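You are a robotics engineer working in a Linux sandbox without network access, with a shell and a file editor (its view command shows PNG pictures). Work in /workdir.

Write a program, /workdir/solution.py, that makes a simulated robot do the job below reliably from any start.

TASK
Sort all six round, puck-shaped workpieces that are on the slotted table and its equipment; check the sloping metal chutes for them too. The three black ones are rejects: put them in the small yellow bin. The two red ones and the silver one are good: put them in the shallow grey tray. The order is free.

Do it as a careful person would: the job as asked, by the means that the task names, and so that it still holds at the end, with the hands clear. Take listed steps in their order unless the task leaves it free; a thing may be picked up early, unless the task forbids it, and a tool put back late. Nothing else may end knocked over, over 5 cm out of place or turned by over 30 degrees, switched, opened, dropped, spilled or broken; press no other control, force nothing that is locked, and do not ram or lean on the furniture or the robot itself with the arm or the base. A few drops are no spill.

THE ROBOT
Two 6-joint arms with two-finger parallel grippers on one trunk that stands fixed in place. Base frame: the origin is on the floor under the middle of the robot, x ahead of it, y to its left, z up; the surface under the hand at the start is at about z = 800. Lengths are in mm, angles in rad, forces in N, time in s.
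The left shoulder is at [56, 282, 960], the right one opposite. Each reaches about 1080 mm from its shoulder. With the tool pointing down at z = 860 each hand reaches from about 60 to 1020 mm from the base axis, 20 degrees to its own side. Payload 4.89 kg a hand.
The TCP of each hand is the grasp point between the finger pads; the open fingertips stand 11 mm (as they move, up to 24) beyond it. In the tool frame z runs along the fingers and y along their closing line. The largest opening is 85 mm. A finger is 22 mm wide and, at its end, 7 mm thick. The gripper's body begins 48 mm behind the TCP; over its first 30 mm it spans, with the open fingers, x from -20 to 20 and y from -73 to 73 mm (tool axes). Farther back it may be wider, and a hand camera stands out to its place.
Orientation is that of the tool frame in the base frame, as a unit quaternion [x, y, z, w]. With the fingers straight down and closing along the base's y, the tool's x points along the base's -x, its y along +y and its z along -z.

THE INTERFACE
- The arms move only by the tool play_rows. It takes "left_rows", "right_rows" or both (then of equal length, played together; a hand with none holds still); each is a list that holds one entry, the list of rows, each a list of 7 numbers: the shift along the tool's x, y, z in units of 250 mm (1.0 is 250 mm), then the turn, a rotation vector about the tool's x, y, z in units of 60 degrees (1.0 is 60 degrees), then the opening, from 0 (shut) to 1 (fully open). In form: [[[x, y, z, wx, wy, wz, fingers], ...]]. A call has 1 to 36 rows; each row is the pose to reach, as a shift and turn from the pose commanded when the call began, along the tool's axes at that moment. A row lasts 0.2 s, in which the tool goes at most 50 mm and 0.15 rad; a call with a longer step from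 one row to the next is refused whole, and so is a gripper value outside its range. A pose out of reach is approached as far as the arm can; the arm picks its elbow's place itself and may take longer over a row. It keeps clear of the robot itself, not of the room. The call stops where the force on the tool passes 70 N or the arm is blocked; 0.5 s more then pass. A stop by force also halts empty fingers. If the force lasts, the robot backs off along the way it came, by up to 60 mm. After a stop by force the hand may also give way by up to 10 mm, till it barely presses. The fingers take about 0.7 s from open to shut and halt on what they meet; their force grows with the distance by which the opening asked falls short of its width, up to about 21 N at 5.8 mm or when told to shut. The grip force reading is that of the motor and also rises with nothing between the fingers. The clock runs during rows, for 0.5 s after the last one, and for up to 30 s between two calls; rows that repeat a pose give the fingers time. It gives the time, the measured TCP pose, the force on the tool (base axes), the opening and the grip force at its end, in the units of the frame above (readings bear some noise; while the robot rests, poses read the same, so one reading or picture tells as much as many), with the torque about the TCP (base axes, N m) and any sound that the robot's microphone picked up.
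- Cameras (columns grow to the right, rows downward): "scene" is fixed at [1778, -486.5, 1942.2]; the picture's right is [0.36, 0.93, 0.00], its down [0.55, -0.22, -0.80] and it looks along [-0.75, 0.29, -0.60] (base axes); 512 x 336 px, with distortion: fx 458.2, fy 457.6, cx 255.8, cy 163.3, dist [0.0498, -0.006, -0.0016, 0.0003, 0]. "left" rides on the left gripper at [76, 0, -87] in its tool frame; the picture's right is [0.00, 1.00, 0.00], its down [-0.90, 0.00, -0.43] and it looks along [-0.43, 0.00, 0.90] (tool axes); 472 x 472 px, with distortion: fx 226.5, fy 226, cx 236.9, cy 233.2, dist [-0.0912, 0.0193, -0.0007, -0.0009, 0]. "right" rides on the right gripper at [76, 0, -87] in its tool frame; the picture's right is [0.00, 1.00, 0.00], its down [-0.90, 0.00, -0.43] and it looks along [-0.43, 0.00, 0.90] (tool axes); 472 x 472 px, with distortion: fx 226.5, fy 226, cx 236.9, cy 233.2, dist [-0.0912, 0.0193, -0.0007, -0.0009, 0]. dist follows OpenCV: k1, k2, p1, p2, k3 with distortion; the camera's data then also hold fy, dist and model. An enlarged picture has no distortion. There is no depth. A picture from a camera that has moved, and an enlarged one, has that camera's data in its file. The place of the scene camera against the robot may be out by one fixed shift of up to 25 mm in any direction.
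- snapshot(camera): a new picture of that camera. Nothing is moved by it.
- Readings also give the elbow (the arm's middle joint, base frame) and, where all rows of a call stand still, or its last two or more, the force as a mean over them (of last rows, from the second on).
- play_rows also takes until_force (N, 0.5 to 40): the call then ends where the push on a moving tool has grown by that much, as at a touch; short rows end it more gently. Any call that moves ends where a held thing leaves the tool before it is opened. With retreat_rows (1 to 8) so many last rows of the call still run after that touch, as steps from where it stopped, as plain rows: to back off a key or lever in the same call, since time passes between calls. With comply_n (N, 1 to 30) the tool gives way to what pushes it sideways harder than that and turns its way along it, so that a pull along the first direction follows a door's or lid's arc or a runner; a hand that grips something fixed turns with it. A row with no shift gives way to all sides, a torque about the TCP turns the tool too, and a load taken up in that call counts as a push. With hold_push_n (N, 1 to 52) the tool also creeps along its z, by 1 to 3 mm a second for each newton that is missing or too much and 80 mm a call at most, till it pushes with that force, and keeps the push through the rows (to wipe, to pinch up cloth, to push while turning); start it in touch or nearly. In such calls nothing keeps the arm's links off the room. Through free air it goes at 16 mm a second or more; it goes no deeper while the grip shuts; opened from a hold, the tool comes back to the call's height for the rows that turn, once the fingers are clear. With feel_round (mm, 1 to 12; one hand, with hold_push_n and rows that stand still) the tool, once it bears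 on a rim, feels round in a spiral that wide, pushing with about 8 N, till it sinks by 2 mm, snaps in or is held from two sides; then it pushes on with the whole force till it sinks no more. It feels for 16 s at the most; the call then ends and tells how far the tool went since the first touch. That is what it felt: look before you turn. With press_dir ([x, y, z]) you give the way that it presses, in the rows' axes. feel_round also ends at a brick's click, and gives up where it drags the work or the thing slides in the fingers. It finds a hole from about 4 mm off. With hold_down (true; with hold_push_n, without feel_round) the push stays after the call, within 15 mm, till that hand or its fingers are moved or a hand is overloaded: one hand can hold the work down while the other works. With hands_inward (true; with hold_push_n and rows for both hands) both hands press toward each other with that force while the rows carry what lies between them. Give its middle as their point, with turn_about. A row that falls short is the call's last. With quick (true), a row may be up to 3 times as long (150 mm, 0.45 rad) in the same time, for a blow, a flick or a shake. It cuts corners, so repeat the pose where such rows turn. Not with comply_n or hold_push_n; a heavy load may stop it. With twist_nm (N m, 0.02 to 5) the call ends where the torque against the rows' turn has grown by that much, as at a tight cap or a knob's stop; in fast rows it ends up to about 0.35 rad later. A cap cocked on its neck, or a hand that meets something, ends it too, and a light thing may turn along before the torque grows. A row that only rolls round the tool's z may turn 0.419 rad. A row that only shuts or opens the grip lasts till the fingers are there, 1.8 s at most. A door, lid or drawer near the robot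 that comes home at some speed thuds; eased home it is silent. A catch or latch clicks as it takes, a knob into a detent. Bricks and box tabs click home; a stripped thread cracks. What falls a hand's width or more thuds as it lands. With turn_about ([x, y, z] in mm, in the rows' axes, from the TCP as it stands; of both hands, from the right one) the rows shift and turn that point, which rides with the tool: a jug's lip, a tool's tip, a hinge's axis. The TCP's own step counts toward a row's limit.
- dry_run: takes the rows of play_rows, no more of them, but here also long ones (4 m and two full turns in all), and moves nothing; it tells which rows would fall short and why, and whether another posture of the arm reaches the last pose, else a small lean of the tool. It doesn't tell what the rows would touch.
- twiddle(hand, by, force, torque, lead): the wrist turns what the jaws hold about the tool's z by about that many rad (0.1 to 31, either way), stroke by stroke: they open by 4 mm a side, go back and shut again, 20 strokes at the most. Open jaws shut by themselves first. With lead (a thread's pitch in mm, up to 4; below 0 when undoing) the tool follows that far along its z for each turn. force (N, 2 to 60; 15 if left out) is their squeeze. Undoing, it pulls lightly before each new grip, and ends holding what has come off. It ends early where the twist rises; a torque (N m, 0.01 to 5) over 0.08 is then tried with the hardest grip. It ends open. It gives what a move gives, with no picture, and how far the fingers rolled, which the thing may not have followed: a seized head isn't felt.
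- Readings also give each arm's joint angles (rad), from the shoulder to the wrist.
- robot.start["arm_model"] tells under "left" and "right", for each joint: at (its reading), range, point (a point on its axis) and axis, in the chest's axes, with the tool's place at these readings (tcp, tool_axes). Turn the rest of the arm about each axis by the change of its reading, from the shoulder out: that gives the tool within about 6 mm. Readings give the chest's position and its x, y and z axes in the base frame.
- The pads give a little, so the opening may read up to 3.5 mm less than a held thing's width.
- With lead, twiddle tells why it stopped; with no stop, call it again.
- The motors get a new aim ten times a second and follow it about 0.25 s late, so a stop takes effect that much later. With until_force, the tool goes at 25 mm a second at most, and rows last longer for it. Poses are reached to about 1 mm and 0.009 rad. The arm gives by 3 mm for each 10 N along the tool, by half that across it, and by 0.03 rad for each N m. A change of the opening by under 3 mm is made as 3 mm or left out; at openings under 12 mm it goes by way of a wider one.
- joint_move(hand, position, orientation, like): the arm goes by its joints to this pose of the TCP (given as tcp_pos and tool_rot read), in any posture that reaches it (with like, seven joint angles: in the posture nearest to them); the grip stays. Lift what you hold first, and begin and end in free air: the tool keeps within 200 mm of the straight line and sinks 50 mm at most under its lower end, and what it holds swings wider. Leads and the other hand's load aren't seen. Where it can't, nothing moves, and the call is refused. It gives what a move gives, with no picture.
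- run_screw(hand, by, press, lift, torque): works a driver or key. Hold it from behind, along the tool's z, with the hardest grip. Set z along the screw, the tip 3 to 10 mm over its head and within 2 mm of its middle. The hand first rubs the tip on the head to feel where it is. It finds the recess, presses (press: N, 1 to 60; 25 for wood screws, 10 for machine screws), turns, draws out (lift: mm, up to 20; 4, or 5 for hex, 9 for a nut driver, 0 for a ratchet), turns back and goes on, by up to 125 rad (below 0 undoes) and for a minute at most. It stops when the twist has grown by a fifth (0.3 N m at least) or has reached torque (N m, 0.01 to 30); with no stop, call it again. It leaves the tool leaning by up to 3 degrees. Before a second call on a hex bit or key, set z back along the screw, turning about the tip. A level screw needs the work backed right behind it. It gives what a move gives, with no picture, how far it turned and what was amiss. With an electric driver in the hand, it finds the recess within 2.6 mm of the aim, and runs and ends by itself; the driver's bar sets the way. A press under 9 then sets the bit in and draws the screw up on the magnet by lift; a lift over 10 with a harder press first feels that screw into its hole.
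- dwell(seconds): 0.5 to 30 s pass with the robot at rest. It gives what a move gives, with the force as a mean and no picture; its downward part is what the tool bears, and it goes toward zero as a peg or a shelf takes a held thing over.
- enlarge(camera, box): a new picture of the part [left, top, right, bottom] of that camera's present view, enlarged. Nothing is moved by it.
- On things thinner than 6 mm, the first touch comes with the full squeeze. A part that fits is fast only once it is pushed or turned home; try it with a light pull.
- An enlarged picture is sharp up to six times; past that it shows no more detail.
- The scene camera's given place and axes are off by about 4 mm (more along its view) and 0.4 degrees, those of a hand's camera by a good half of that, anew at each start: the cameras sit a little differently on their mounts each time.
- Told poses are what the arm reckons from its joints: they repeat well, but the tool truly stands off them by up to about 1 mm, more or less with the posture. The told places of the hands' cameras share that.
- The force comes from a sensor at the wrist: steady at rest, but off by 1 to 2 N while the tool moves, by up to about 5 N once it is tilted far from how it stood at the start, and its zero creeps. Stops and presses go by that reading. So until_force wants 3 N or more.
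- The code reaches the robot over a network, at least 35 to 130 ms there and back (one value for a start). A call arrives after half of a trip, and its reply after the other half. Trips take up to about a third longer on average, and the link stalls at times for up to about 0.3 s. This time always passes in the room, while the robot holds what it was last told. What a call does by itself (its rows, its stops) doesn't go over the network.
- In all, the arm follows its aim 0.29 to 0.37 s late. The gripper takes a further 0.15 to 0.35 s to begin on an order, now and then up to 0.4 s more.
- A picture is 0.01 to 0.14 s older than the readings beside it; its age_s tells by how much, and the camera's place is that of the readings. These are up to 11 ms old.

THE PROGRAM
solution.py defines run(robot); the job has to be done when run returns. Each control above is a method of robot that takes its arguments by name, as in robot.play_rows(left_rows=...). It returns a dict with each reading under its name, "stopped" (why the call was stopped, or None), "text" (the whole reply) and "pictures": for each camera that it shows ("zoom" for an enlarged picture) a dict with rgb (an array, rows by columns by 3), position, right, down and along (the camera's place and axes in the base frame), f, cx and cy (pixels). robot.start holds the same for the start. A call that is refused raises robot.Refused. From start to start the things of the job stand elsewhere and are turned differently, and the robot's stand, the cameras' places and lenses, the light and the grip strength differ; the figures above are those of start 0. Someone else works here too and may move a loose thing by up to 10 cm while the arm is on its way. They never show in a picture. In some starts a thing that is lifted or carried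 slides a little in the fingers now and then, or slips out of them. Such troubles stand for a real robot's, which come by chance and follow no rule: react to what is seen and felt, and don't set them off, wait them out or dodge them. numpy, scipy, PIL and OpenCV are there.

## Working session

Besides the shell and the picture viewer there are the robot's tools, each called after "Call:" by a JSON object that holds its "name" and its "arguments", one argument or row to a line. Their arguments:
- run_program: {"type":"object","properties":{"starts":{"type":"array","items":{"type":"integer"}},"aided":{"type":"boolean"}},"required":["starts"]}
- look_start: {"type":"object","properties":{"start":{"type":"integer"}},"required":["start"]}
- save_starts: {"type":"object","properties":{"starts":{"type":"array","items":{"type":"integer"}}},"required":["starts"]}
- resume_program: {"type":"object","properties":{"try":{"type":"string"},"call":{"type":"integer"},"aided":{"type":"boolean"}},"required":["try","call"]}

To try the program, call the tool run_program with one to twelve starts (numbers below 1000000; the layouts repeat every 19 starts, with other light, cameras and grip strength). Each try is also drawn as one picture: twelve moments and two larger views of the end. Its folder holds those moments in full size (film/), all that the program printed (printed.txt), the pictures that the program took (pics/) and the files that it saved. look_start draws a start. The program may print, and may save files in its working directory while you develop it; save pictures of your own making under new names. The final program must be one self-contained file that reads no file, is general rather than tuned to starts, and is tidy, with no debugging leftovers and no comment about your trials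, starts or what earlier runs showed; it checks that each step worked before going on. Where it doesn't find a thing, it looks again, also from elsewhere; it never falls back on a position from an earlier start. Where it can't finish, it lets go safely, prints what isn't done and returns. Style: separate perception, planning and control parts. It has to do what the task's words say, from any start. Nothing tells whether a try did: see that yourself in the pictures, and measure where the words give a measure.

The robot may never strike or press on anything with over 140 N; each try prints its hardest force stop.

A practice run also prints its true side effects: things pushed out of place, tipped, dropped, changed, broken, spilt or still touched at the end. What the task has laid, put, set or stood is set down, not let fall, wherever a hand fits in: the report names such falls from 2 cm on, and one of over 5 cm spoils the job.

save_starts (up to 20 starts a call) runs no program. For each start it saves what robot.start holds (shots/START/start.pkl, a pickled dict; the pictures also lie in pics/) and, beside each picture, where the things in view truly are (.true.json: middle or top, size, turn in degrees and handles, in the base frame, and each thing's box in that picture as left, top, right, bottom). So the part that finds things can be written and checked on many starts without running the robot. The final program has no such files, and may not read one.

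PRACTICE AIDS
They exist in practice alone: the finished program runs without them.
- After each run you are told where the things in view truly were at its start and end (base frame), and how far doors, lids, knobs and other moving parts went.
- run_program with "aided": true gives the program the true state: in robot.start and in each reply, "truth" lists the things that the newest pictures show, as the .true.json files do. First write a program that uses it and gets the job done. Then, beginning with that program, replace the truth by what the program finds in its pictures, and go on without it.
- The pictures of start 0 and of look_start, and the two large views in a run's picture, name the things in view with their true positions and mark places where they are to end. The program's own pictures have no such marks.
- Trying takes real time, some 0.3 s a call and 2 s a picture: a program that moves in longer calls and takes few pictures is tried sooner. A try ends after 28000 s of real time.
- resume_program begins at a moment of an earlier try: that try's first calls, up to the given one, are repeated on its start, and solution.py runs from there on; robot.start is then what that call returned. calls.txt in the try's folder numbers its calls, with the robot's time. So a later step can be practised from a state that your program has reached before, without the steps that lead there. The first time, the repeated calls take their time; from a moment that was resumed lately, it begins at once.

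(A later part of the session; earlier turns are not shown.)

Call:
{"name": "run_program", "arguments": {
  "starts": [2016,2017,2018,2019,2020,2022,2023,2024,2027,2028]
}}

```text
start 2016: the program ran to its end; ended at 348 s after 160 calls; force stops 0; side effects: none; picture: runs/024_start2016/film.png
truly, at the start (base frame, mm): black workpiece middle [362.0, 75.0, 811.0], turned -177.0 degrees; yellow reject tray middle [376.0, -137.0, 820.0], turned 23.0 degrees; black workpiece middle [822.0, -181.0, 843.0], turned -90.0 degrees; black workpiece middle [822.0, -223.0, 852.0], turned -90.0 degrees; red workpiece middle [258.0, 134.0, 812.0], turned 72.0 degrees; grey stock tray top [282.0, 300.0, 803.0], turned -90.0 degrees; red workpiece middle [362.0, 143.0, 812.0], turned -115.0 degrees; silver workpiece middle [257.0, 51.0, 812.0], turned 59.0 degrees; near arm upper link middle [615.0, -347.0, 957.0], turned to 0.0 degrees (shut -12.0, open 40.0); near arm forearm middle [558.0, -337.0, 950.0], turned to 48.0 degrees (shut -30.0, open 60.0); near arm turret middle [626.0, -334.0, 871.0], turned to 0.0 degrees (shut -110.0, open 12.0); near arm wrist middle [488.0, -337.0, 866.0], turned to 2.0 degrees (shut -60.0, open 70.0); steel pallet three middle [550.0, 160.0, 810.0], turned -90.0 degrees; near arm right jaw middle [450.0, -319.0, 818.0], slid to -0.0 (shut -4.0, open 17.0); near arm left jaw middle [450.0, -355.0, 818.0], slid to -0.0 (shut -4.0, open 17.0); steel pallet two middle [550.0, 408.0, 810.0], turned -90.0 degrees
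truly, at the end (base frame, mm): black workpiece middle [371.0, -165.0, 815.0], turned 60.0 degrees; yellow reject tray middle [376.0, -137.0, 820.0], turned 23.0 degrees; black workpiece middle [352.0, -115.0, 815.0], turned -70.0 degrees; black workpiece middle [402.0, -126.0, 815.0], turned -68.0 degrees; red workpiece middle [284.0, 292.0, 816.0], turned 8.0 degrees; grey stock tray top [282.0, 300.0, 803.0], turned -90.0 degrees; red workpiece middle [312.0, 350.0, 816.0], turned -41.0 degrees; silver workpiece middle [311.0, 234.0, 816.0], turned 52.0 degrees; near arm forearm middle [558.0, -337.0, 950.0], turned to 48.0 degrees (shut -30.0, open 60.0); near arm wrist middle [488.0, -337.0, 866.0], turned to 2.0 degrees (shut -60.0, open 70.0); near arm left jaw middle [450.0, -355.0, 818.0], slid to -0.0 (shut -4.0, open 17.0); steel pallet two middle [550.0, 408.0, 810.0], turned -90.0 degrees; near arm right jaw middle [450.0, -319.0, 818.0], slid to -0.0 (shut -4.0, open 17.0); near arm upper link middle [615.0, -347.0, 957.0], turned to 0.0 degrees (shut -12.0, open 40.0); red air valve middle [415.0, -369.0, 751.0], turned to 0.0 degrees (shut 0.0, open 90.0); near arm turret middle [626.0, -334.0, 871.0], turned to 0.0 degrees (shut -110.0, open 12.0)
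truly, parts that move: near arm upper link turns from -12 (shut) to 40 (open) degrees: 0 at the start, 0 to 0 on the way, 0 at the end; near arm forearm turns from -30 (shut) to 60 (open) degrees: 48 at the start, 48 to 48 on the way, 48 at the end; near arm turret turns from -110 (shut) to 12 (open) degrees: 0 at the start, 0 to 0 on the way, 0 at the end; near arm wrist turns from -60 (shut) to 70 (open) degrees: 2 at the start, 2 to 2 on the way, 2 at the end; near arm right jaw slides from -4 (shut) to 17 (open) mm: -0 at the start, -0 to -0 on the way, -0 at the end; near arm left jaw slides from -4 (shut) to 17 (open) mm: -0 at the start, -0 to -0 on the way, -0 at the end; red air valve turns from 0 (shut) to 90 (open) degrees: 0 at the start, 0 to 0 on the way, 0 at the end; far arm upper link turns from -12 (shut) to 40 (open) degrees: 0 at the start, 0 to 0 on the way, 0 at the end
All six workpieces are sorted.

start 2017: the simulator could not run this start; take another

start 2018: the program ran to its end; ended at 344 s after 167 calls; force stops 0; side effects: none; picture: runs/024_start2018/film.png
truly, at the start (base frame, mm): black workpiece middle [384.0, 92.0, 811.0], turned 77.0 degrees; yellow reject tray middle [320.0, -45.0, 820.0], turned -17.0 degrees; black workpiece middle [822.0, -130.0, 843.0], turned -90.0 degrees; black workpiece middle [822.0, -173.0, 852.0], turned -90.0 degrees; red workpiece middle [230.0, 112.0, 812.0], turned -111.0 degrees; grey stock tray top [405.0, 350.0, 803.0], turned -90.0 degrees; red workpiece middle [458.0, 109.0, 812.0], turned -78.0 degrees; silver workpiece middle [311.0, 73.0, 812.0], turned 85.0 degrees; near arm forearm middle [558.0, -287.0, 950.0], turned to 48.0 degrees (shut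 -30.0, open 60.0); near arm upper link middle [615.0, -297.0, 957.0], turned to 0.0 degrees (shut -12.0, open 40.0); steel pallet three middle [550.0, 210.0, 810.0], turned -90.0 degrees; near arm wrist middle [488.0, -287.0, 866.0], turned to 2.0 degrees (shut -60.0, open 70.0); near arm turret middle [626.0, -283.0, 871.0], turned to 0.0 degrees (shut -110.0, open 12.0); steel pallet two middle [550.0, 458.0, 810.0], turned -90.0 degrees; grey stock tray middle [405.0, 350.0, 811.0], turned -90.0 degrees; near arm right jaw middle [450.0, -269.0, 818.0], slid to -0.0 (shut -4.0, open 17.0)
truly, at the end (base frame, mm): black workpiece middle [316.0, -20.0, 815.0], turned 150.0 degrees; yellow reject tray middle [320.0, -45.0, 820.0], turned -17.0 degrees; black workpiece middle [302.0, -68.0, 815.0], turned 71.0 degrees; black workpiece middle [348.0, -55.0, 815.0], turned -107.0 degrees; red workpiece middle [407.0, 412.0, 816.0], turned -75.0 degrees; grey stock tray top [405.0, 350.0, 803.0], turned -90.0 degrees; red workpiece middle [406.0, 349.0, 816.0], turned -79.0 degrees; silver workpiece middle [403.0, 285.0, 816.0], turned 45.0 degrees; steel pallet two middle [550.0, 458.0, 810.0], turned -90.0 degrees; near arm forearm middle [558.0, -287.0, 950.0], turned to 48.0 degrees (shut -30.0, open 60.0); near arm wrist middle [488.0, -287.0, 866.0], turned to 2.0 degrees (shut -60.0, open 70.0); near arm left jaw middle [450.0, -305.0, 818.0], slid to -0.0 (shut -4.0, open 17.0); grey stock tray middle [405.0, 350.0, 811.0], turned -90.0 degrees; near arm right jaw middle [450.0, -269.0, 818.0], slid to -0.0 (shut -4.0, open 17.0); near arm upper link middle [615.0, -297.0, 957.0], turned to 0.0 degrees (shut -12.0, open 40.0); red air valve middle [415.0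, -318.0, 751.0], turned to 0.0 degrees (shut 0.0, open 90.0)
truly, parts that move: near arm forearm turns from -30 (shut) to 60 (open) degrees: 48 at the start, 48 to 48 on the way, 48 at the end; near arm upper link turns from -12 (shut) to 40 (open) degrees: 0 at the start, 0 to 0 on the way, 0 at the end; near arm wrist turns from -60 (shut) to 70 (open) degrees: 2 at the start, 2 to 2 on the way, 2 at the end; near arm turret turns from -110 (shut) to 12 (open) degrees: 0 at the start, 0 to 0 on the way, 0 at the end; near arm right jaw slides from -4 (shut) to 17 (open) mm: -0 at the start, -0 to -0 on the way, -0 at the end; near arm left jaw slides from -4 (shut) to 17 (open) mm: -0 at the start, -0 to -0 on the way, -0 at the end; red air valve turns from 0 (shut) to 90 (open) degrees: 0 at the start, 0 to 0 on the way, 0 at the end; far arm upper link turns from -12 (shut) to 40 (open) degrees: 0 at the start, 0 to 0 on the way, 0 at the end
All six workpieces are sorted.

start 2019: the program ran to its end; ended at 473 s after 230 calls; force stops 0; side effects: none; picture: runs/024_start2019/film.png
truly, at the start (base frame, mm): black workpiece middle [469.0, 49.0, 811.0], turned 152.0 degrees; yellow reject tray middle [282.0, 29.0, 820.0], turned -102.0 degrees; black workpiece middle [822.0, -180.0, 843.0], turned -90.0 degrees; black workpiece middle [822.0, -223.0, 852.0], turned -90.0 degrees; red workpiece middle [449.0, 247.0, 812.0], turned -148.0 degrees; grey stock tray top [340.0, 432.0, 803.0], turned -90.0 degrees; red workpiece middle [327.0, 250.0, 812.0], turned 138.0 degrees; silver workpiece middle [226.0, 230.0, 812.0], turned 102.0 degrees; steel pallet two middle [550.0, 408.0, 810.0], turned -90.0 degrees; near arm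 forearm middle [558.0, -337.0, 950.0], turned to 48.0 degrees (shut -30.0, open 60.0); near arm upper link middle [615.0, -347.0, 957.0], turned to 0.0 degrees (shut -12.0, open 40.0); near arm turret middle [626.0, -333.0, 871.0], turned to 0.0 degrees (shut -110.0, open 12.0); near arm wrist middle [488.0, -337.0, 866.0], turned to 2.0 degrees (shut -60.0, open 70.0); grey stock tray middle [340.0, 432.0, 811.0], turned -90.0 degrees; steel pallet three middle [550.0, 160.0, 810.0], turned -90.0 degrees; near arm right jaw middle [450.0, -319.0, 818.0], slid to -0.0 (shut -4.0, open 17.0)
truly, at the end (base frame, mm): black workpiece middle [257.0, 20.0, 815.0], turned 140.0 degrees; yellow reject tray middle [282.0, 29.0, 820.0], turned -102.0 degrees; black workpiece middle [308.0, 10.0, 815.0], turned -14.0 degrees; black workpiece middle [291.0, 60.0, 815.0], turned -13.0 degrees; red workpiece middle [340.0, 495.0, 816.0], turned -148.0 degrees; grey stock tray top [340.0, 432.0, 803.0], turned -90.0 degrees; red workpiece middle [341.0, 432.0, 816.0], turned -121.0 degrees; silver workpiece middle [342.0, 368.0, 816.0], turned 100.0 degrees; near arm forearm middle [558.0, -337.0, 950.0], turned to 48.0 degrees (shut -30.0, open 60.0); near arm wrist middle [488.0, -337.0, 866.0], turned to 2.0 degrees (shut -60.0, open 70.0); near arm left jaw middle [450.0, -355.0, 818.0], slid to -0.0 (shut -4.0, open 17.0); grey stock tray middle [340.0, 432.0, 811.0], turned -90.0 degrees; steel pallet two middle [550.0, 408.0, 810.0], turned -90.0 degrees; near arm right jaw middle [450.0, -319.0, 818.0], slid to -0.0 (shut -4.0, open 17.0); near arm upper link middle [615.0, -347.0, 957.0], turned to 0.0 degrees (shut -12.0, open 40.0); red air valve middle [415.0,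 -368.0, 751.0], turned to 0.0 degrees (shut 0.0, open 90.0)
truly, parts that move: near arm forearm turns from -30 (shut) to 60 (open) degrees: 48 at the start, 48 to 48 on the way, 48 at the end; near arm upper link turns from -12 (shut) to 40 (open) degrees: 0 at the start, 0 to 0 on the way, 0 at the end; near arm turret turns from -110 (shut) to 12 (open) degrees: 0 at the start, 0 to 0 on the way, 0 at the end; near arm wrist turns from -60 (shut) to 70 (open) degrees: 2 at the start, 2 to 2 on the way, 2 at the end; near arm right jaw slides from -4 (shut) to 17 (open) mm: -0 at the start, -0 to -0 on the way, -0 at the end; near arm left jaw slides from -4 (shut) to 17 (open) mm: -0 at the start, -0 to -0 on the way, -0 at the end; red air valve turns from 0 (shut) to 90 (open) degrees: 0 at the start, 0 to 0 on the way, 0 at the end; far arm upper link turns from -12 (shut) to 40 (open) degrees: 0 at the start, 0 to 0 on the way, 0 at the end
All six workpieces are sorted.

start 2020: the program ran to its end; ended at 306 s after 149 calls; force stops 0; side effects: none; picture: runs/024_start2020/film.png
truly, at the start (base frame, mm): black workpiece middle [354.0, 136.0, 811.0], turned -145.0 degrees; yellow reject tray middle [403.0, -213.0, 820.0], turned -27.0 degrees; black workpiece middle [822.0, -230.0, 843.0], turned -90.0 degrees; black workpiece middle [822.0, -273.0, 852.0], turned -90.0 degrees; red workpiece middle [229.0, 60.0, 812.0], turned -124.0 degrees; grey stock tray top [340.0, 336.0, 803.0], turned -90.0 degrees; red workpiece middle [255.0, -5.0, 812.0], turned 8.0 degrees; silver workpiece middle [261.0, -96.0, 812.0], turned -128.0 degrees; near arm upper link middle [615.0, -397.0, 957.0], turned to 0.0 degrees (shut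 -12.0, open 40.0); near arm forearm middle [558.0, -387.0, 950.0], turned to 48.0 degrees (shut -30.0, open 60.0); near arm turret middle [626.0, -383.0, 871.0], turned to 0.0 degrees (shut -110.0, open 12.0); near arm wrist middle [488.0, -387.0, 866.0], turned to 2.0 degrees (shut -60.0, open 70.0); steel pallet three middle [550.0, 110.0, 810.0], turned -90.0 degrees; steel pallet two middle [550.0, 358.0, 810.0], turned -90.0 degrees; near arm right jaw middle [450.0, -369.0, 818.0], slid to -0.0 (shut -4.0, open 17.0); near arm left jaw middle [450.0, -405.0, 818.0], slid to -0.0 (shut -4.0, open 17.0)
truly, at the end (base frame, mm): black workpiece middle [381.0, -226.0, 815.0], turned -82.0 degrees; yellow reject tray middle [403.0, -213.0, 820.0], turned -27.0 degrees; black workpiece middle [402.0, -182.0, 815.0], turned 61.0 degrees; black workpiece middle [429.0, -224.0, 815.0], turned -117.0 degrees; red workpiece middle [341.0, 400.0, 816.0], turned -92.0 degrees; grey stock tray top [340.0, 336.0, 803.0], turned -90.0 degrees; red workpiece middle [339.0, 335.0, 816.0], turned 8.0 degrees; silver workpiece middle [341.0, 271.0, 816.0], turned -129.0 degrees; near arm forearm middle [558.0, -387.0, 950.0], turned to 48.0 degrees (shut -30.0, open 60.0); near arm wrist middle [488.0, -387.0, 866.0], turned to 2.0 degrees (shut -60.0, open 70.0); near arm left jaw middle [450.0, -405.0, 818.0], slid to -0.0 (shut -4.0, open 17.0); near arm right jaw middle [450.0, -369.0, 818.0], slid to -0.0 (shut -4.0, open 17.0); near arm upper link middle [615.0, -397.0, 957.0], turned to 0.0 degrees (shut -12.0, open 40.0); steel pallet two middle [550.0, 358.0, 810.0], turned -90.0 degrees; red air valve middle [415.0, -418.0, 751.0], turned to 0.0 degrees (shut 0.0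, open 90.0); grey stock tray middle [340.0, 336.0, 811.0], turned -90.0 degrees
truly, parts that move: near arm upper link turns from -12 (shut) to 40 (open) degrees: 0 at the start, 0 to 0 on the way, 0 at the end; near arm forearm turns from -30 (shut) to 60 (open) degrees: 48 at the start, 48 to 48 on the way, 48 at the end; near arm turret turns from -110 (shut) to 12 (open) degrees: 0 at the start, 0 to 0 on the way, 0 at the end; near arm wrist turns from -60 (shut) to 70 (open) degrees: 2 at the start, 2 to 2 on the way, 2 at the end; near arm right jaw slides from -4 (shut) to 17 (open) mm: -0 at the start, -0 to -0 on the way, -0 at the end; near arm left jaw slides from -4 (shut) to 17 (open) mm: -0 at the start, -0 to -0 on the way, -0 at the end; red air valve turns from 0 (shut) to 90 (open) degrees: 0 at the start, 0 to 0 on the way, 0 at the end; far arm upper link turns from -12 (shut) to 40 (open) degrees: 0 at the start, 0 to 0 on the way, 0 at the end
All six workpieces are sorted.

start 2022: the program ran to its end; ended at 300 s after 144 calls; force stops 0; side effects: none; picture: runs/024_start2022/film.png
truly, at the start (base frame, mm): black workpiece middle [233.0, -73.0, 811.0], turned 58.0 degrees; yellow reject tray middle [411.0, -110.0, 820.0], turned 100.0 degrees; black workpiece middle [822.0, -131.0, 843.0], turned -90.0 degrees; black workpiece middle [822.0, -173.0, 852.0], turned -90.0 degrees; red workpiece middle [233.0, 26.0, 812.0], turned -64.0 degrees; grey stock tray top [340.0, 274.0, 803.0], turned -90.0 degrees; red workpiece middle [359.0, 95.0, 812.0], turned -11.0 degrees; silver workpiece middle [314.0, 10.0, 812.0], turned -42.0 degrees; near arm forearm middle [558.0, -287.0, 950.0], turned to 48.0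 degrees (shut -30.0, open 60.0); near arm upper link middle [615.0, -297.0, 957.0], turned to 0.0 degrees (shut -12.0, open 40.0); near arm wrist middle [488.0, -287.0, 866.0], turned to 2.0 degrees (shut -60.0, open 70.0); steel pallet three middle [550.0, 210.0, 810.0], turned -90.0 degrees; near arm turret middle [626.0, -284.0, 871.0], turned to 0.0 degrees (shut -110.0, open 12.0); near arm right jaw middle [450.0, -269.0, 818.0], slid to -0.0 (shut -4.0, open 17.0); near arm left jaw middle [450.0, -305.0, 818.0], slid to -0.0 (shut -4.0, open 17.0); grey stock tray middle [340.0, 274.0, 811.0], turned -90.0 degrees
truly, at the end (base frame, mm): black workpiece middle [385.0, -101.0, 815.0], turned 68.0 degrees; yellow reject tray middle [411.0, -110.0, 820.0], turned 100.0 degrees; black workpiece middle [432.0, -93.0, 815.0], turned 8.0 degrees; black workpiece middle [415.0, -136.0, 815.0], turned -174.0 degrees; red workpiece middle [345.0, 333.0, 816.0], turned -64.0 degrees; grey stock tray top [340.0, 274.0, 803.0], turned -90.0 degrees; red workpiece middle [344.0, 208.0, 816.0], turned -10.0 degrees; silver workpiece middle [338.0, 271.0, 816.0], turned -42.0 degrees; steel pallet two middle [550.0, 458.0, 810.0], turned -90.0 degrees; near arm forearm middle [558.0, -287.0, 950.0], turned to 48.0 degrees (shut -30.0, open 60.0); near arm wrist middle [488.0, -287.0, 866.0], turned to 2.0 degrees (shut -60.0, open 70.0); near arm left jaw middle [450.0, -305.0, 818.0], slid to -0.0 (shut -4.0, open 17.0); near arm right jaw middle [450.0, -269.0, 818.0], slid to -0.0 (shut -4.0, open 17.0); near arm upper link middle [615.0, -297.0, 957.0], turned to 0.0 degrees (shut -12.0, open 40.0); red air valve middle [415.0, -319.0, 751.0], turned to 0.0 degrees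 (shut 0.0, open 90.0); grey stock tray middle [340.0, 274.0, 811.0], turned -90.0 degrees
truly, parts that move: near arm forearm turns from -30 (shut) to 60 (open) degrees: 48 at the start, 48 to 48 on the way, 48 at the end; near arm upper link turns from -12 (shut) to 40 (open) degrees: 0 at the start, 0 to 0 on the way, 0 at the end; near arm wrist turns from -60 (shut) to 70 (open) degrees: 2 at the start, 2 to 2 on the way, 2 at the end; near arm turret turns from -110 (shut) to 12 (open) degrees: 0 at the start, 0 to 0 on the way, 0 at the end; near arm right jaw slides from -4 (shut) to 17 (open) mm: -0 at the start, -0 to -0 on the way, -0 at the end; near arm left jaw slides from -4 (shut) to 17 (open) mm: -0 at the start, -0 to -0 on the way, -0 at the end; red air valve turns from 0 (shut) to 90 (open) degrees: 0 at the start, 0 to 0 on the way, 0 at the end; far arm upper link turns from -12 (shut) to 40 (open) degrees: 0 at the start, 0 to 0 on the way, 0 at the end
All six workpieces are sorted.

start 2023: the simulator could not run this start; take another

start 2024: the program ran to its end; ended at 369 s after 177 calls; force stops 0; side effects: none; picture: runs/024_start2024/film.png
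truly, at the start (base frame, mm): black workpiece middle [425.0, 198.0, 811.0], turned -24.0 degrees; yellow reject tray middle [310.0, -7.0, 820.0], turned 135.0 degrees; black workpiece middle [822.0, -180.0, 843.0], turned -90.0 degrees; black workpiece middle [822.0, -223.0, 852.0], turned -90.0 degrees; red workpiece middle [327.0, 223.0, 812.0], turned -140.0 degrees; grey stock tray top [340.0, 407.0, 803.0], turned -90.0 degrees; red workpiece middle [437.0, 8.0, 812.0], turned 180.0 degrees; silver workpiece middle [251.0, 221.0, 812.0], turned 74.0 degrees; steel pallet three middle [550.0, 160.0, 810.0], turned -90.0 degrees; steel pallet two middle [550.0, 408.0, 810.0], turned -90.0 degrees; near arm forearm middle [558.0, -337.0, 950.0], turned to 48.0 degrees (shut -30.0, open 60.0); near arm upper link middle [615.0, -347.0, 957.0], turned to 0.0 degrees (shut -12.0, open 40.0); grey stock tray middle [340.0, 407.0, 811.0], turned -90.0 degrees; near arm turret middle [626.0, -333.0, 871.0], turned to 0.0 degrees (shut -110.0, open 12.0); near arm wrist middle [488.0, -337.0, 866.0], turned to 2.0 degrees (shut -60.0, open 70.0); near arm right jaw middle [450.0, -319.0, 818.0], slid to -0.0 (shut -4.0, open 17.0)
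truly, at the end (base frame, mm): black workpiece middle [305.0, -33.0, 815.0], turned 21.0 degrees; yellow reject tray middle [310.0, -7.0, 820.0], turned 135.0 degrees; black workpiece middle [338.0, 1.0, 815.0], turned 5.0 degrees; black workpiece middle [289.0, 11.0, 815.0], turned -139.0 degrees; red workpiece middle [340.0, 338.0, 816.0], turned -143.0 degrees; grey stock tray top [340.0, 407.0, 803.0], turned -90.0 degrees; red workpiece middle [340.0, 403.0, 816.0], turned 173.0 degrees; silver workpiece middle [341.0, 467.0, 816.0], turned 73.0 degrees; near arm forearm middle [558.0, -337.0, 950.0], turned to 48.0 degrees (shut -30.0, open 60.0); near arm wrist middle [488.0, -337.0, 866.0], turned to 2.0 degrees (shut -60.0, open 70.0); near arm left jaw middle [450.0, -355.0, 818.0], slid to -0.0 (shut -4.0, open 17.0); steel pallet two middle [550.0, 408.0, 810.0], turned -90.0 degrees; near arm right jaw middle [450.0, -319.0, 818.0], slid to -0.0 (shut -4.0, open 17.0); grey stock tray middle [340.0, 407.0, 811.0], turned -90.0 degrees; near arm upper link middle [615.0, -347.0, 957.0], turned to 0.0 degrees (shut -12.0, open 40.0); red air valve middle [415.0, -368.0, 751.0], turned to 0.0 degrees (shut 0.0, open 90.0)
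truly, parts that move: near arm forearm turns from -30 (shut) to 60 (open) degrees: 48 at the start, 48 to 48 on the way, 48 at the end; near arm upper link turns from -12 (shut) to 40 (open) degrees: 0 at the start, 0 to 0 on the way, 0 at the end; near arm turret turns from -110 (shut) to 12 (open) degrees: 0 at the start, 0 to 0 on the way, 0 at the end; near arm wrist turns from -60 (shut) to 70 (open) degrees: 2 at the start, 2 to 2 on the way, 2 at the end; near arm right jaw slides from -4 (shut) to 17 (open) mm: -0 at the start, -0 to -0 on the way, -0 at the end; near arm left jaw slides from -4 (shut) to 17 (open) mm: -0 at the start, -0 to -0 on the way, -0 at the end; red air valve turns from 0 (shut) to 90 (open) degrees: 0 at the start, 0 to 0 on the way, 0 at the end; far arm upper link turns from -12 (shut) to 40 (open) degrees: 0 at the start, 0 to 0 on the way, 0 at the end
All six workpieces are sorted.

start 2027: the program ran to its end; ended at 295 s after 144 calls; force stops 0; side effects: none; picture: runs/024_start2027/film.png
truly, at the start (base frame, mm): black workpiece middle [436.0, 247.0, 811.0], turned 96.0 degrees; yellow reject tray middle [439.0, -49.0, 821.0], turned 60.0 degrees; black workpiece middle [822.0, -131.0, 843.0], turned -90.0 degrees; black workpiece middle [822.0, -173.0, 852.0], turned -90.0 degrees; red workpiece middle [317.0, 18.0, 812.0], turned -111.0 degrees; grey stock tray top [340.0, 416.0, 803.0], turned -90.0 degrees; red workpiece middle [387.0, 108.0, 812.0], turned 118.0 degrees; silver workpiece middle [275.0, 115.0, 812.0], turned -168.0 degrees; near arm forearm middle [558.0, -287.0, 950.0], turned to 48.0 degrees (shut -30.0, open 60.0); near arm upper link middle [615.0, -297.0,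 957.0], turned to 0.0 degrees (shut -12.0, open 40.0); near arm wrist middle [488.0, -287.0, 866.0], turned to 2.0 degrees (shut -60.0, open 70.0); near arm turret middle [626.0, -284.0, 871.0], turned to 0.0 degrees (shut -110.0, open 12.0); near arm right jaw middle [450.0, -269.0, 818.0], slid to -0.0 (shut -4.0, open 17.0); near arm left jaw middle [450.0, -305.0, 818.0], slid to -0.0 (shut -4.0, open 17.0); steel pallet two middle [550.0, 458.0, 810.0], turned -90.0 degrees; steel pallet three middle [550.0, 210.0, 810.0], turned -90.0 degrees
truly, at the end (base frame, mm): black workpiece middle [467.0, -49.0, 817.0], turned 94.0 degrees; yellow reject tray middle [439.0, -49.0, 821.0], turned 60.0 degrees; black workpiece middle [424.0, -24.0, 816.0], turned -34.0 degrees; black workpiece middle [425.0, -71.0, 817.0], turned -35.0 degrees; red workpiece middle [343.0, 415.0, 816.0], turned -112.0 degrees; grey stock tray top [340.0, 416.0, 803.0], turned -90.0 degrees; red workpiece middle [341.0, 351.0, 816.0], turned 118.0 degrees; silver workpiece middle [341.0, 479.0, 816.0], turned -168.0 degrees; steel pallet two middle [550.0, 458.0, 810.0], turned -90.0 degrees; near arm forearm middle [558.0, -287.0, 950.0], turned to 48.0 degrees (shut -30.0, open 60.0); near arm wrist middle [488.0, -287.0, 866.0], turned to 2.0 degrees (shut -60.0, open 70.0); grey stock tray middle [340.0, 416.0, 811.0], turned -90.0 degrees; near arm left jaw middle [450.0, -305.0, 818.0], slid to -0.0 (shut -4.0, open 17.0); near arm right jaw middle [450.0, -269.0, 818.0], slid to -0.0 (shut -4.0, open 17.0); near arm upper link middle [615.0, -297.0, 957.0], turned to 0.0 degrees (shut -12.0, open 40.0); red air valve middle [415.0, -319.0, 751.0], turned to 0.0 degrees (shut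 0.0, open 90.0)
truly, parts that move: near arm forearm turns from -30 (shut) to 60 (open) degrees: 48 at the start, 48 to 48 on the way, 48 at the end; near arm upper link turns from -12 (shut) to 40 (open) degrees: 0 at the start, 0 to 0 on the way, 0 at the end; near arm wrist turns from -60 (shut) to 70 (open) degrees: 2 at the start, 2 to 2 on the way, 2 at the end; near arm turret turns from -110 (shut) to 12 (open) degrees: 0 at the start, 0 to 0 on the way, 0 at the end; near arm right jaw slides from -4 (shut) to 17 (open) mm: -0 at the start, -0 to -0 on the way, -0 at the end; near arm left jaw slides from -4 (shut) to 17 (open) mm: -0 at the start, -0 to -0 on the way, -0 at the end; red air valve turns from 0 (shut) to 90 (open) degrees: 0 at the start, 0 to 0 on the way, 0 at the end; far arm upper link turns from -12 (shut) to 40 (open) degrees: 0 at the start, 0 to 0 on the way, 0 at the end
All six workpieces are sorted.

start 2028: the program ran to its end; ended at 302 s after 146 calls; force stops 0; side effects: none; picture: runs/024_start2028/film.png
truly, at the start (base frame, mm): black workpiece middle [425.0, 241.0, 811.0], turned 42.0 degrees; yellow reject tray middle [329.0, -28.0, 820.0], turned 106.0 degrees; black workpiece middle [822.0, -131.0, 843.0], turned -90.0 degrees; black workpiece middle [822.0, -173.0, 852.0], turned -90.0 degrees; red workpiece middle [292.0, 188.0, 812.0], turned -92.0 degrees; grey stock tray top [340.0, 399.0, 803.0], turned -90.0 degrees; red workpiece middle [461.0, -31.0, 812.0], turned 19.0 degrees; silver workpiece middle [320.0, 86.0, 812.0], turned -31.0 degrees; near arm upper link middle [615.0, -297.0, 957.0], turned to 0.0 degrees (shut -12.0, open 40.0); near arm forearm middle [558.0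, -287.0, 950.0], turned to 48.0 degrees (shut -30.0, open 60.0); near arm turret middle [626.0, -284.0, 871.0], turned to 0.0 degrees (shut -110.0, open 12.0); near arm wrist middle [488.0, -287.0, 866.0], turned to 2.0 degrees (shut -60.0, open 70.0); near arm right jaw middle [450.0, -269.0, 818.0], slid to -0.0 (shut -4.0, open 17.0); steel pallet three middle [550.0, 210.0, 810.0], turned -90.0 degrees; steel pallet two middle [550.0, 458.0, 810.0], turned -90.0 degrees; near arm left jaw middle [450.0, -305.0, 818.0], slid to -0.0 (shut -4.0, open 17.0)
truly, at the end (base frame, mm): black workpiece middle [347.0, -9.0, 815.0], turned 127.0 degrees; yellow reject tray middle [329.0, -28.0, 820.0], turned 106.0 degrees; black workpiece middle [299.0, -22.0, 815.0], turned 14.0 degrees; black workpiece middle [334.0, -53.0, 815.0], turned -168.0 degrees; red workpiece middle [341.0, 459.0, 816.0], turned -92.0 degrees; grey stock tray top [340.0, 399.0, 803.0], turned -90.0 degrees; red workpiece middle [342.0, 331.0, 816.0], turned 19.0 degrees; silver workpiece middle [338.0, 396.0, 816.0], turned 21.0 degrees; steel pallet two middle [550.0, 458.0, 810.0], turned -90.0 degrees; near arm forearm middle [558.0, -287.0, 950.0], turned to 48.0 degrees (shut -30.0, open 60.0); near arm wrist middle [488.0, -287.0, 866.0], turned to 2.0 degrees (shut -60.0, open 70.0); near arm left jaw middle [450.0, -305.0, 818.0], slid to -0.0 (shut -4.0, open 17.0); grey stock tray middle [340.0, 399.0, 811.0], turned -90.0 degrees; near arm right jaw middle [450.0, -269.0, 818.0], slid to -0.0 (shut -4.0, open 17.0); near arm upper link middle [615.0, -297.0, 957.0], turned to 0.0 degrees (shut -12.0, open 40.0); red air valve middle [415.0, -319.0, 751.0], turned to 0.0 degrees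 (shut 0.0, open 90.0)
truly, parts that move: near arm upper link turns from -12 (shut) to 40 (open) degrees: 0 at the start, 0 to 0 on the way, 0 at the end; near arm forearm turns from -30 (shut) to 60 (open) degrees: 48 at the start, 48 to 48 on the way, 48 at the end; near arm turret turns from -110 (shut) to 12 (open) degrees: 0 at the start, 0 to 0 on the way, 0 at the end; near arm wrist turns from -60 (shut) to 70 (open) degrees: 2 at the start, 2 to 2 on the way, 2 at the end; near arm right jaw slides from -4 (shut) to 17 (open) mm: -0 at the start, -0 to -0 on the way, -0 at the end; near arm left jaw slides from -4 (shut) to 17 (open) mm: -0 at the start, -0 to -0 on the way, -0 at the end; red air valve turns from 0 (shut) to 90 (open) degrees: 0 at the start, 0 to 0 on the way, 0 at the end; far arm upper link turns from -12 (shut) to 40 (open) degrees: 0 at the start, 0 to 0 on the way, 0 at the end
All six workpieces are sorted.
```

View /workdir/runs/024_start2019/film.png

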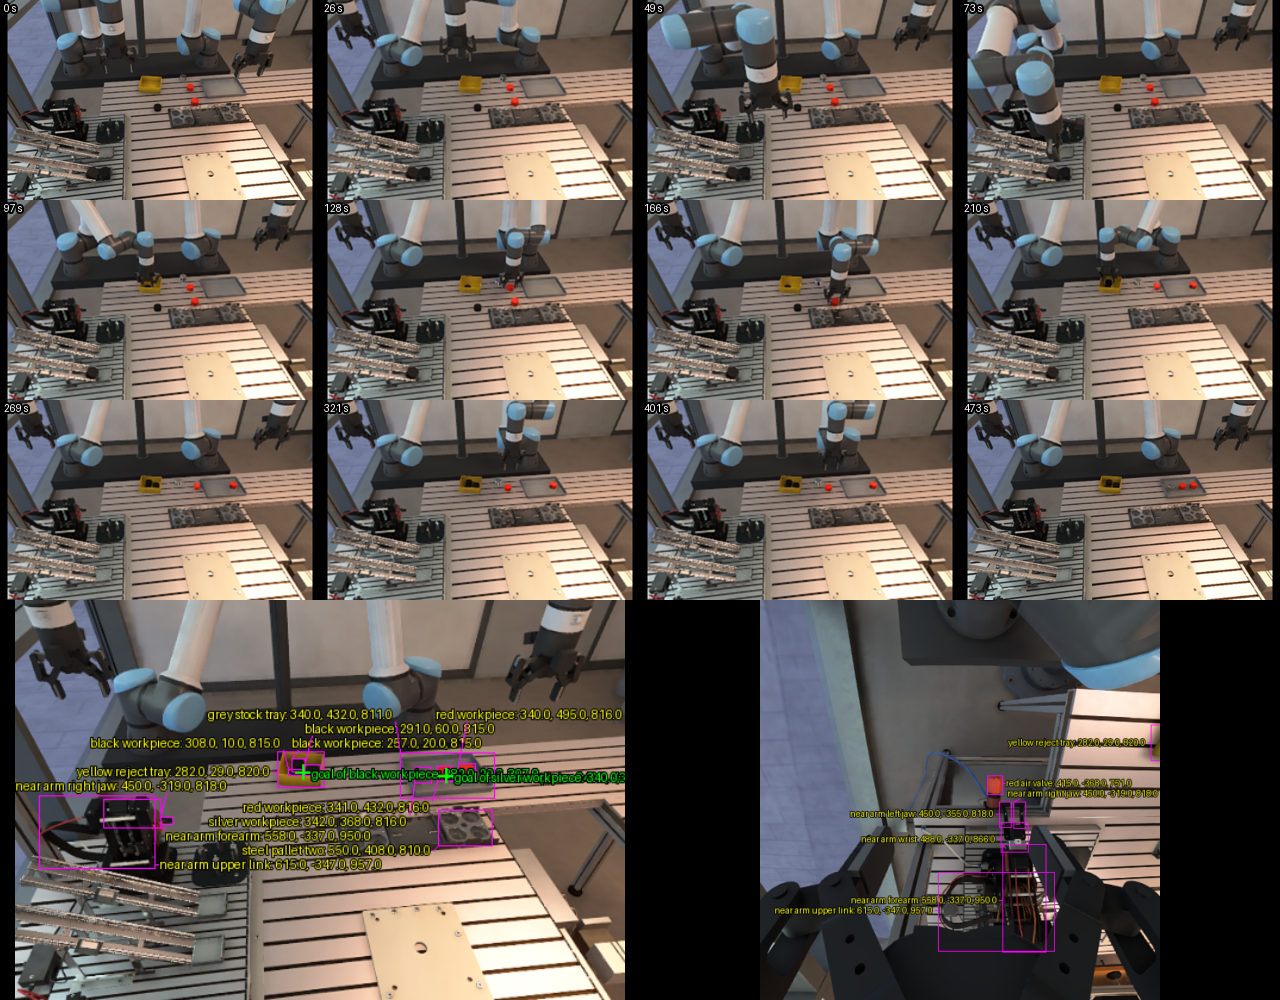

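```bash
cd /workdir; ls runs/024_start2019; head -5 runs/024_start2019/calls.txt | cut -c1-250; for d in runs/024_start*; do echo $d $(grep -c "left the tool" $d/calls.txt) $(grep -ci "thud" $d/calls.txt) $(cat $d/printed.txt | tail -1); done
```

```text
calls.txt
film
film.png
pics
printed.txt
solution.py
1 3.1 s play_rows
2 5.4 s play_rows
3 5.4 s snapshot
4 11.8 s enlarge
5 11.9 s enlarge
runs/024_start2016 0 0 All six workpieces are sorted.
runs/024_start2018 0 0 All six workpieces are sorted.
runs/024_start2019 0 0 All six workpieces are sorted.
runs/024_start2020 0 0 All six workpieces are sorted.
runs/024_start2022 0 0 All six workpieces are sorted.
runs/024_start2024 0 0 All six workpieces are sorted.
runs/024_start2027 0 0 All six workpieces are sorted.
runs/024_start2028 0 0 All six workpieces are sorted.
```

```bash
cd /workdir && ls runs/024_start2019/pics | grep png | tr '\n' ' '; grep -v play_rows runs/024_start2019/calls.txt | awk '{printf "%s:%s:%s ", $1,$2,substr($4,1,1)}'; cat dev/show.py | head -30
```

```text
000_left.png 000_right.png 000_scene.png 004_left.png 005_zoom.png 007_zoom.png 009_zoom.png 011_zoom.png 014_zoom.png 016_zoom.png 018_zoom.png 021_zoom.png 023_zoom.png 026_zoom.png 030_right.png 031_zoom.png 032_zoom.png 035_right.png 036_zoom.png 037_zoom.png 039_zoom.png 042_zoom.png 046_zoom.png 053_zoom.png 062_right.png 070_zoom.png 073_zoom.png 078_zoom.png 083_zoom.png 091_left.png 092_zoom.png 093_zoom.png 096_zoom.png 098_zoom.png 100_zoom.png 105_zoom.png 111_left.png 118_zoom.png 123_zoom.png 130_left.png 137_zoom.png 141_zoom.png 143_zoom.png 148_zoom.png 155_right.png 161_zoom.png 165_zoom.png 167_zoom.png 172_zoom.png 185_zoom.png 187_zoom.png 192_zoom.png 205_zoom.png 207_zoom.png 212_zoom.png 225_zoom.png 227_zoom.png 232_zoom.png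 237_left.png 244_zoom.png 246_zoom.png 248_zoom.png 252_zoom.png 258_left.png 264_zoom.png 266_zoom.png 268_zoom.png 3:5.4:s 4:11.8:e 5:11.9:e 7:14.7:e 9:16.5:e 11:19.1:e 13:20.8:e 15:23.9:e 17:25.6:e 19:28.9:e 21:30.6:e 24:38.9:s 25:39.3:e 26:39.4:e 28:43.8:s 29:44.2:e 30:44.3:e 32:47.3:e 34:49.0:e 37:61.5:e 42:76.6:e 48:91.8:s 54:102.6:e 57:107.8:e 61:116.0:e 65:124.6:e 71:136.5:s 72:136.7:e 73:136.8:e 75:147.8:e 77:149.5:e 79:155.2:e 83:163.2:e 88:174.3:s 94:184.4:e 98:193.4:e 104:205.2:s 110:216.2:e 113:224.1:e 115:225.9:e 119:236.7:e 125:253.1:s 131:265.2:e 134:271.6:e 136:273.5:e 140:287.1:e 152:312.5:e 154:314.2:e 158:324.7:e 170:352.4:e 172:354.2:e 176:366.6:e 188:391.8:e 190:393.6:e 194:404.5:e 199:415.2:s 205:425.2:e 207:427.7:e 209:429.4:e 213:441.4:e 218:452.5:s 224:462.4:e 226:465.9:e 228:469.4:e import pickle,sys,numpy as np,cv2
log=pickle.load(open('runs/'+sys.argv[1]+'/log.pkl','rb'))
ims=[]
for i in map(int,sys.argv[2:]):
    e=log[i]; im=np.zeros((472,472,3),np.uint8); x=e['pic']['rgb']; im[:x.shape[0],:x.shape[1]]=x[:472,:472]
    cv2.putText(im,f"{i}",(5,20),0,0.7,(0,255,0),2); ims.append(cv2.resize(im,(360,360),interpolation=cv2.INTER_AREA))
while len(ims)%4: ims.append(np.zeros_like(ims[0]))
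cv2.imwrite('dev/v1.png',np.vstack([np.hstack(ims[i:i+4]) for i in range(0,len(ims),4)])[...,::-1])
```

```bash
cd /workdir && cat > dev/mont.py <<'E'
import sys,cv2,numpy as np
d=sys.argv[1]; ims=[]
import glob
for n in sys.argv[2:]:
    f=glob.glob(f'runs/{d}/pics/{int(n):03d}_*.png')[0]
    x=cv2.imread(f); s=320/max(x.shape[:2]); x=cv2.resize(x,None,fx=s,fy=s,interpolation=cv2.INTER_AREA)
    im=np.zeros((320,320,3),np.uint8); im[:x.shape[0],:x.shape[1]]=x
    cv2.putText(im,n,(5,20),0,0.7,(0,255,0),2); ims.append(im)
while len(ims)%4: ims.append(np.zeros_like(ims[0]))
cv2.imwrite('dev/v1.png',np.vstack([np.hstack(ims[i:i+4]) for i in range(0,len(ims),4)]))
E
python3 dev/mont.py 024_start2019 83 91 92 93 96 98 100 105 111 118 165 167 172 185 192 205 212 225 232 244
```

```text
(no output)
```

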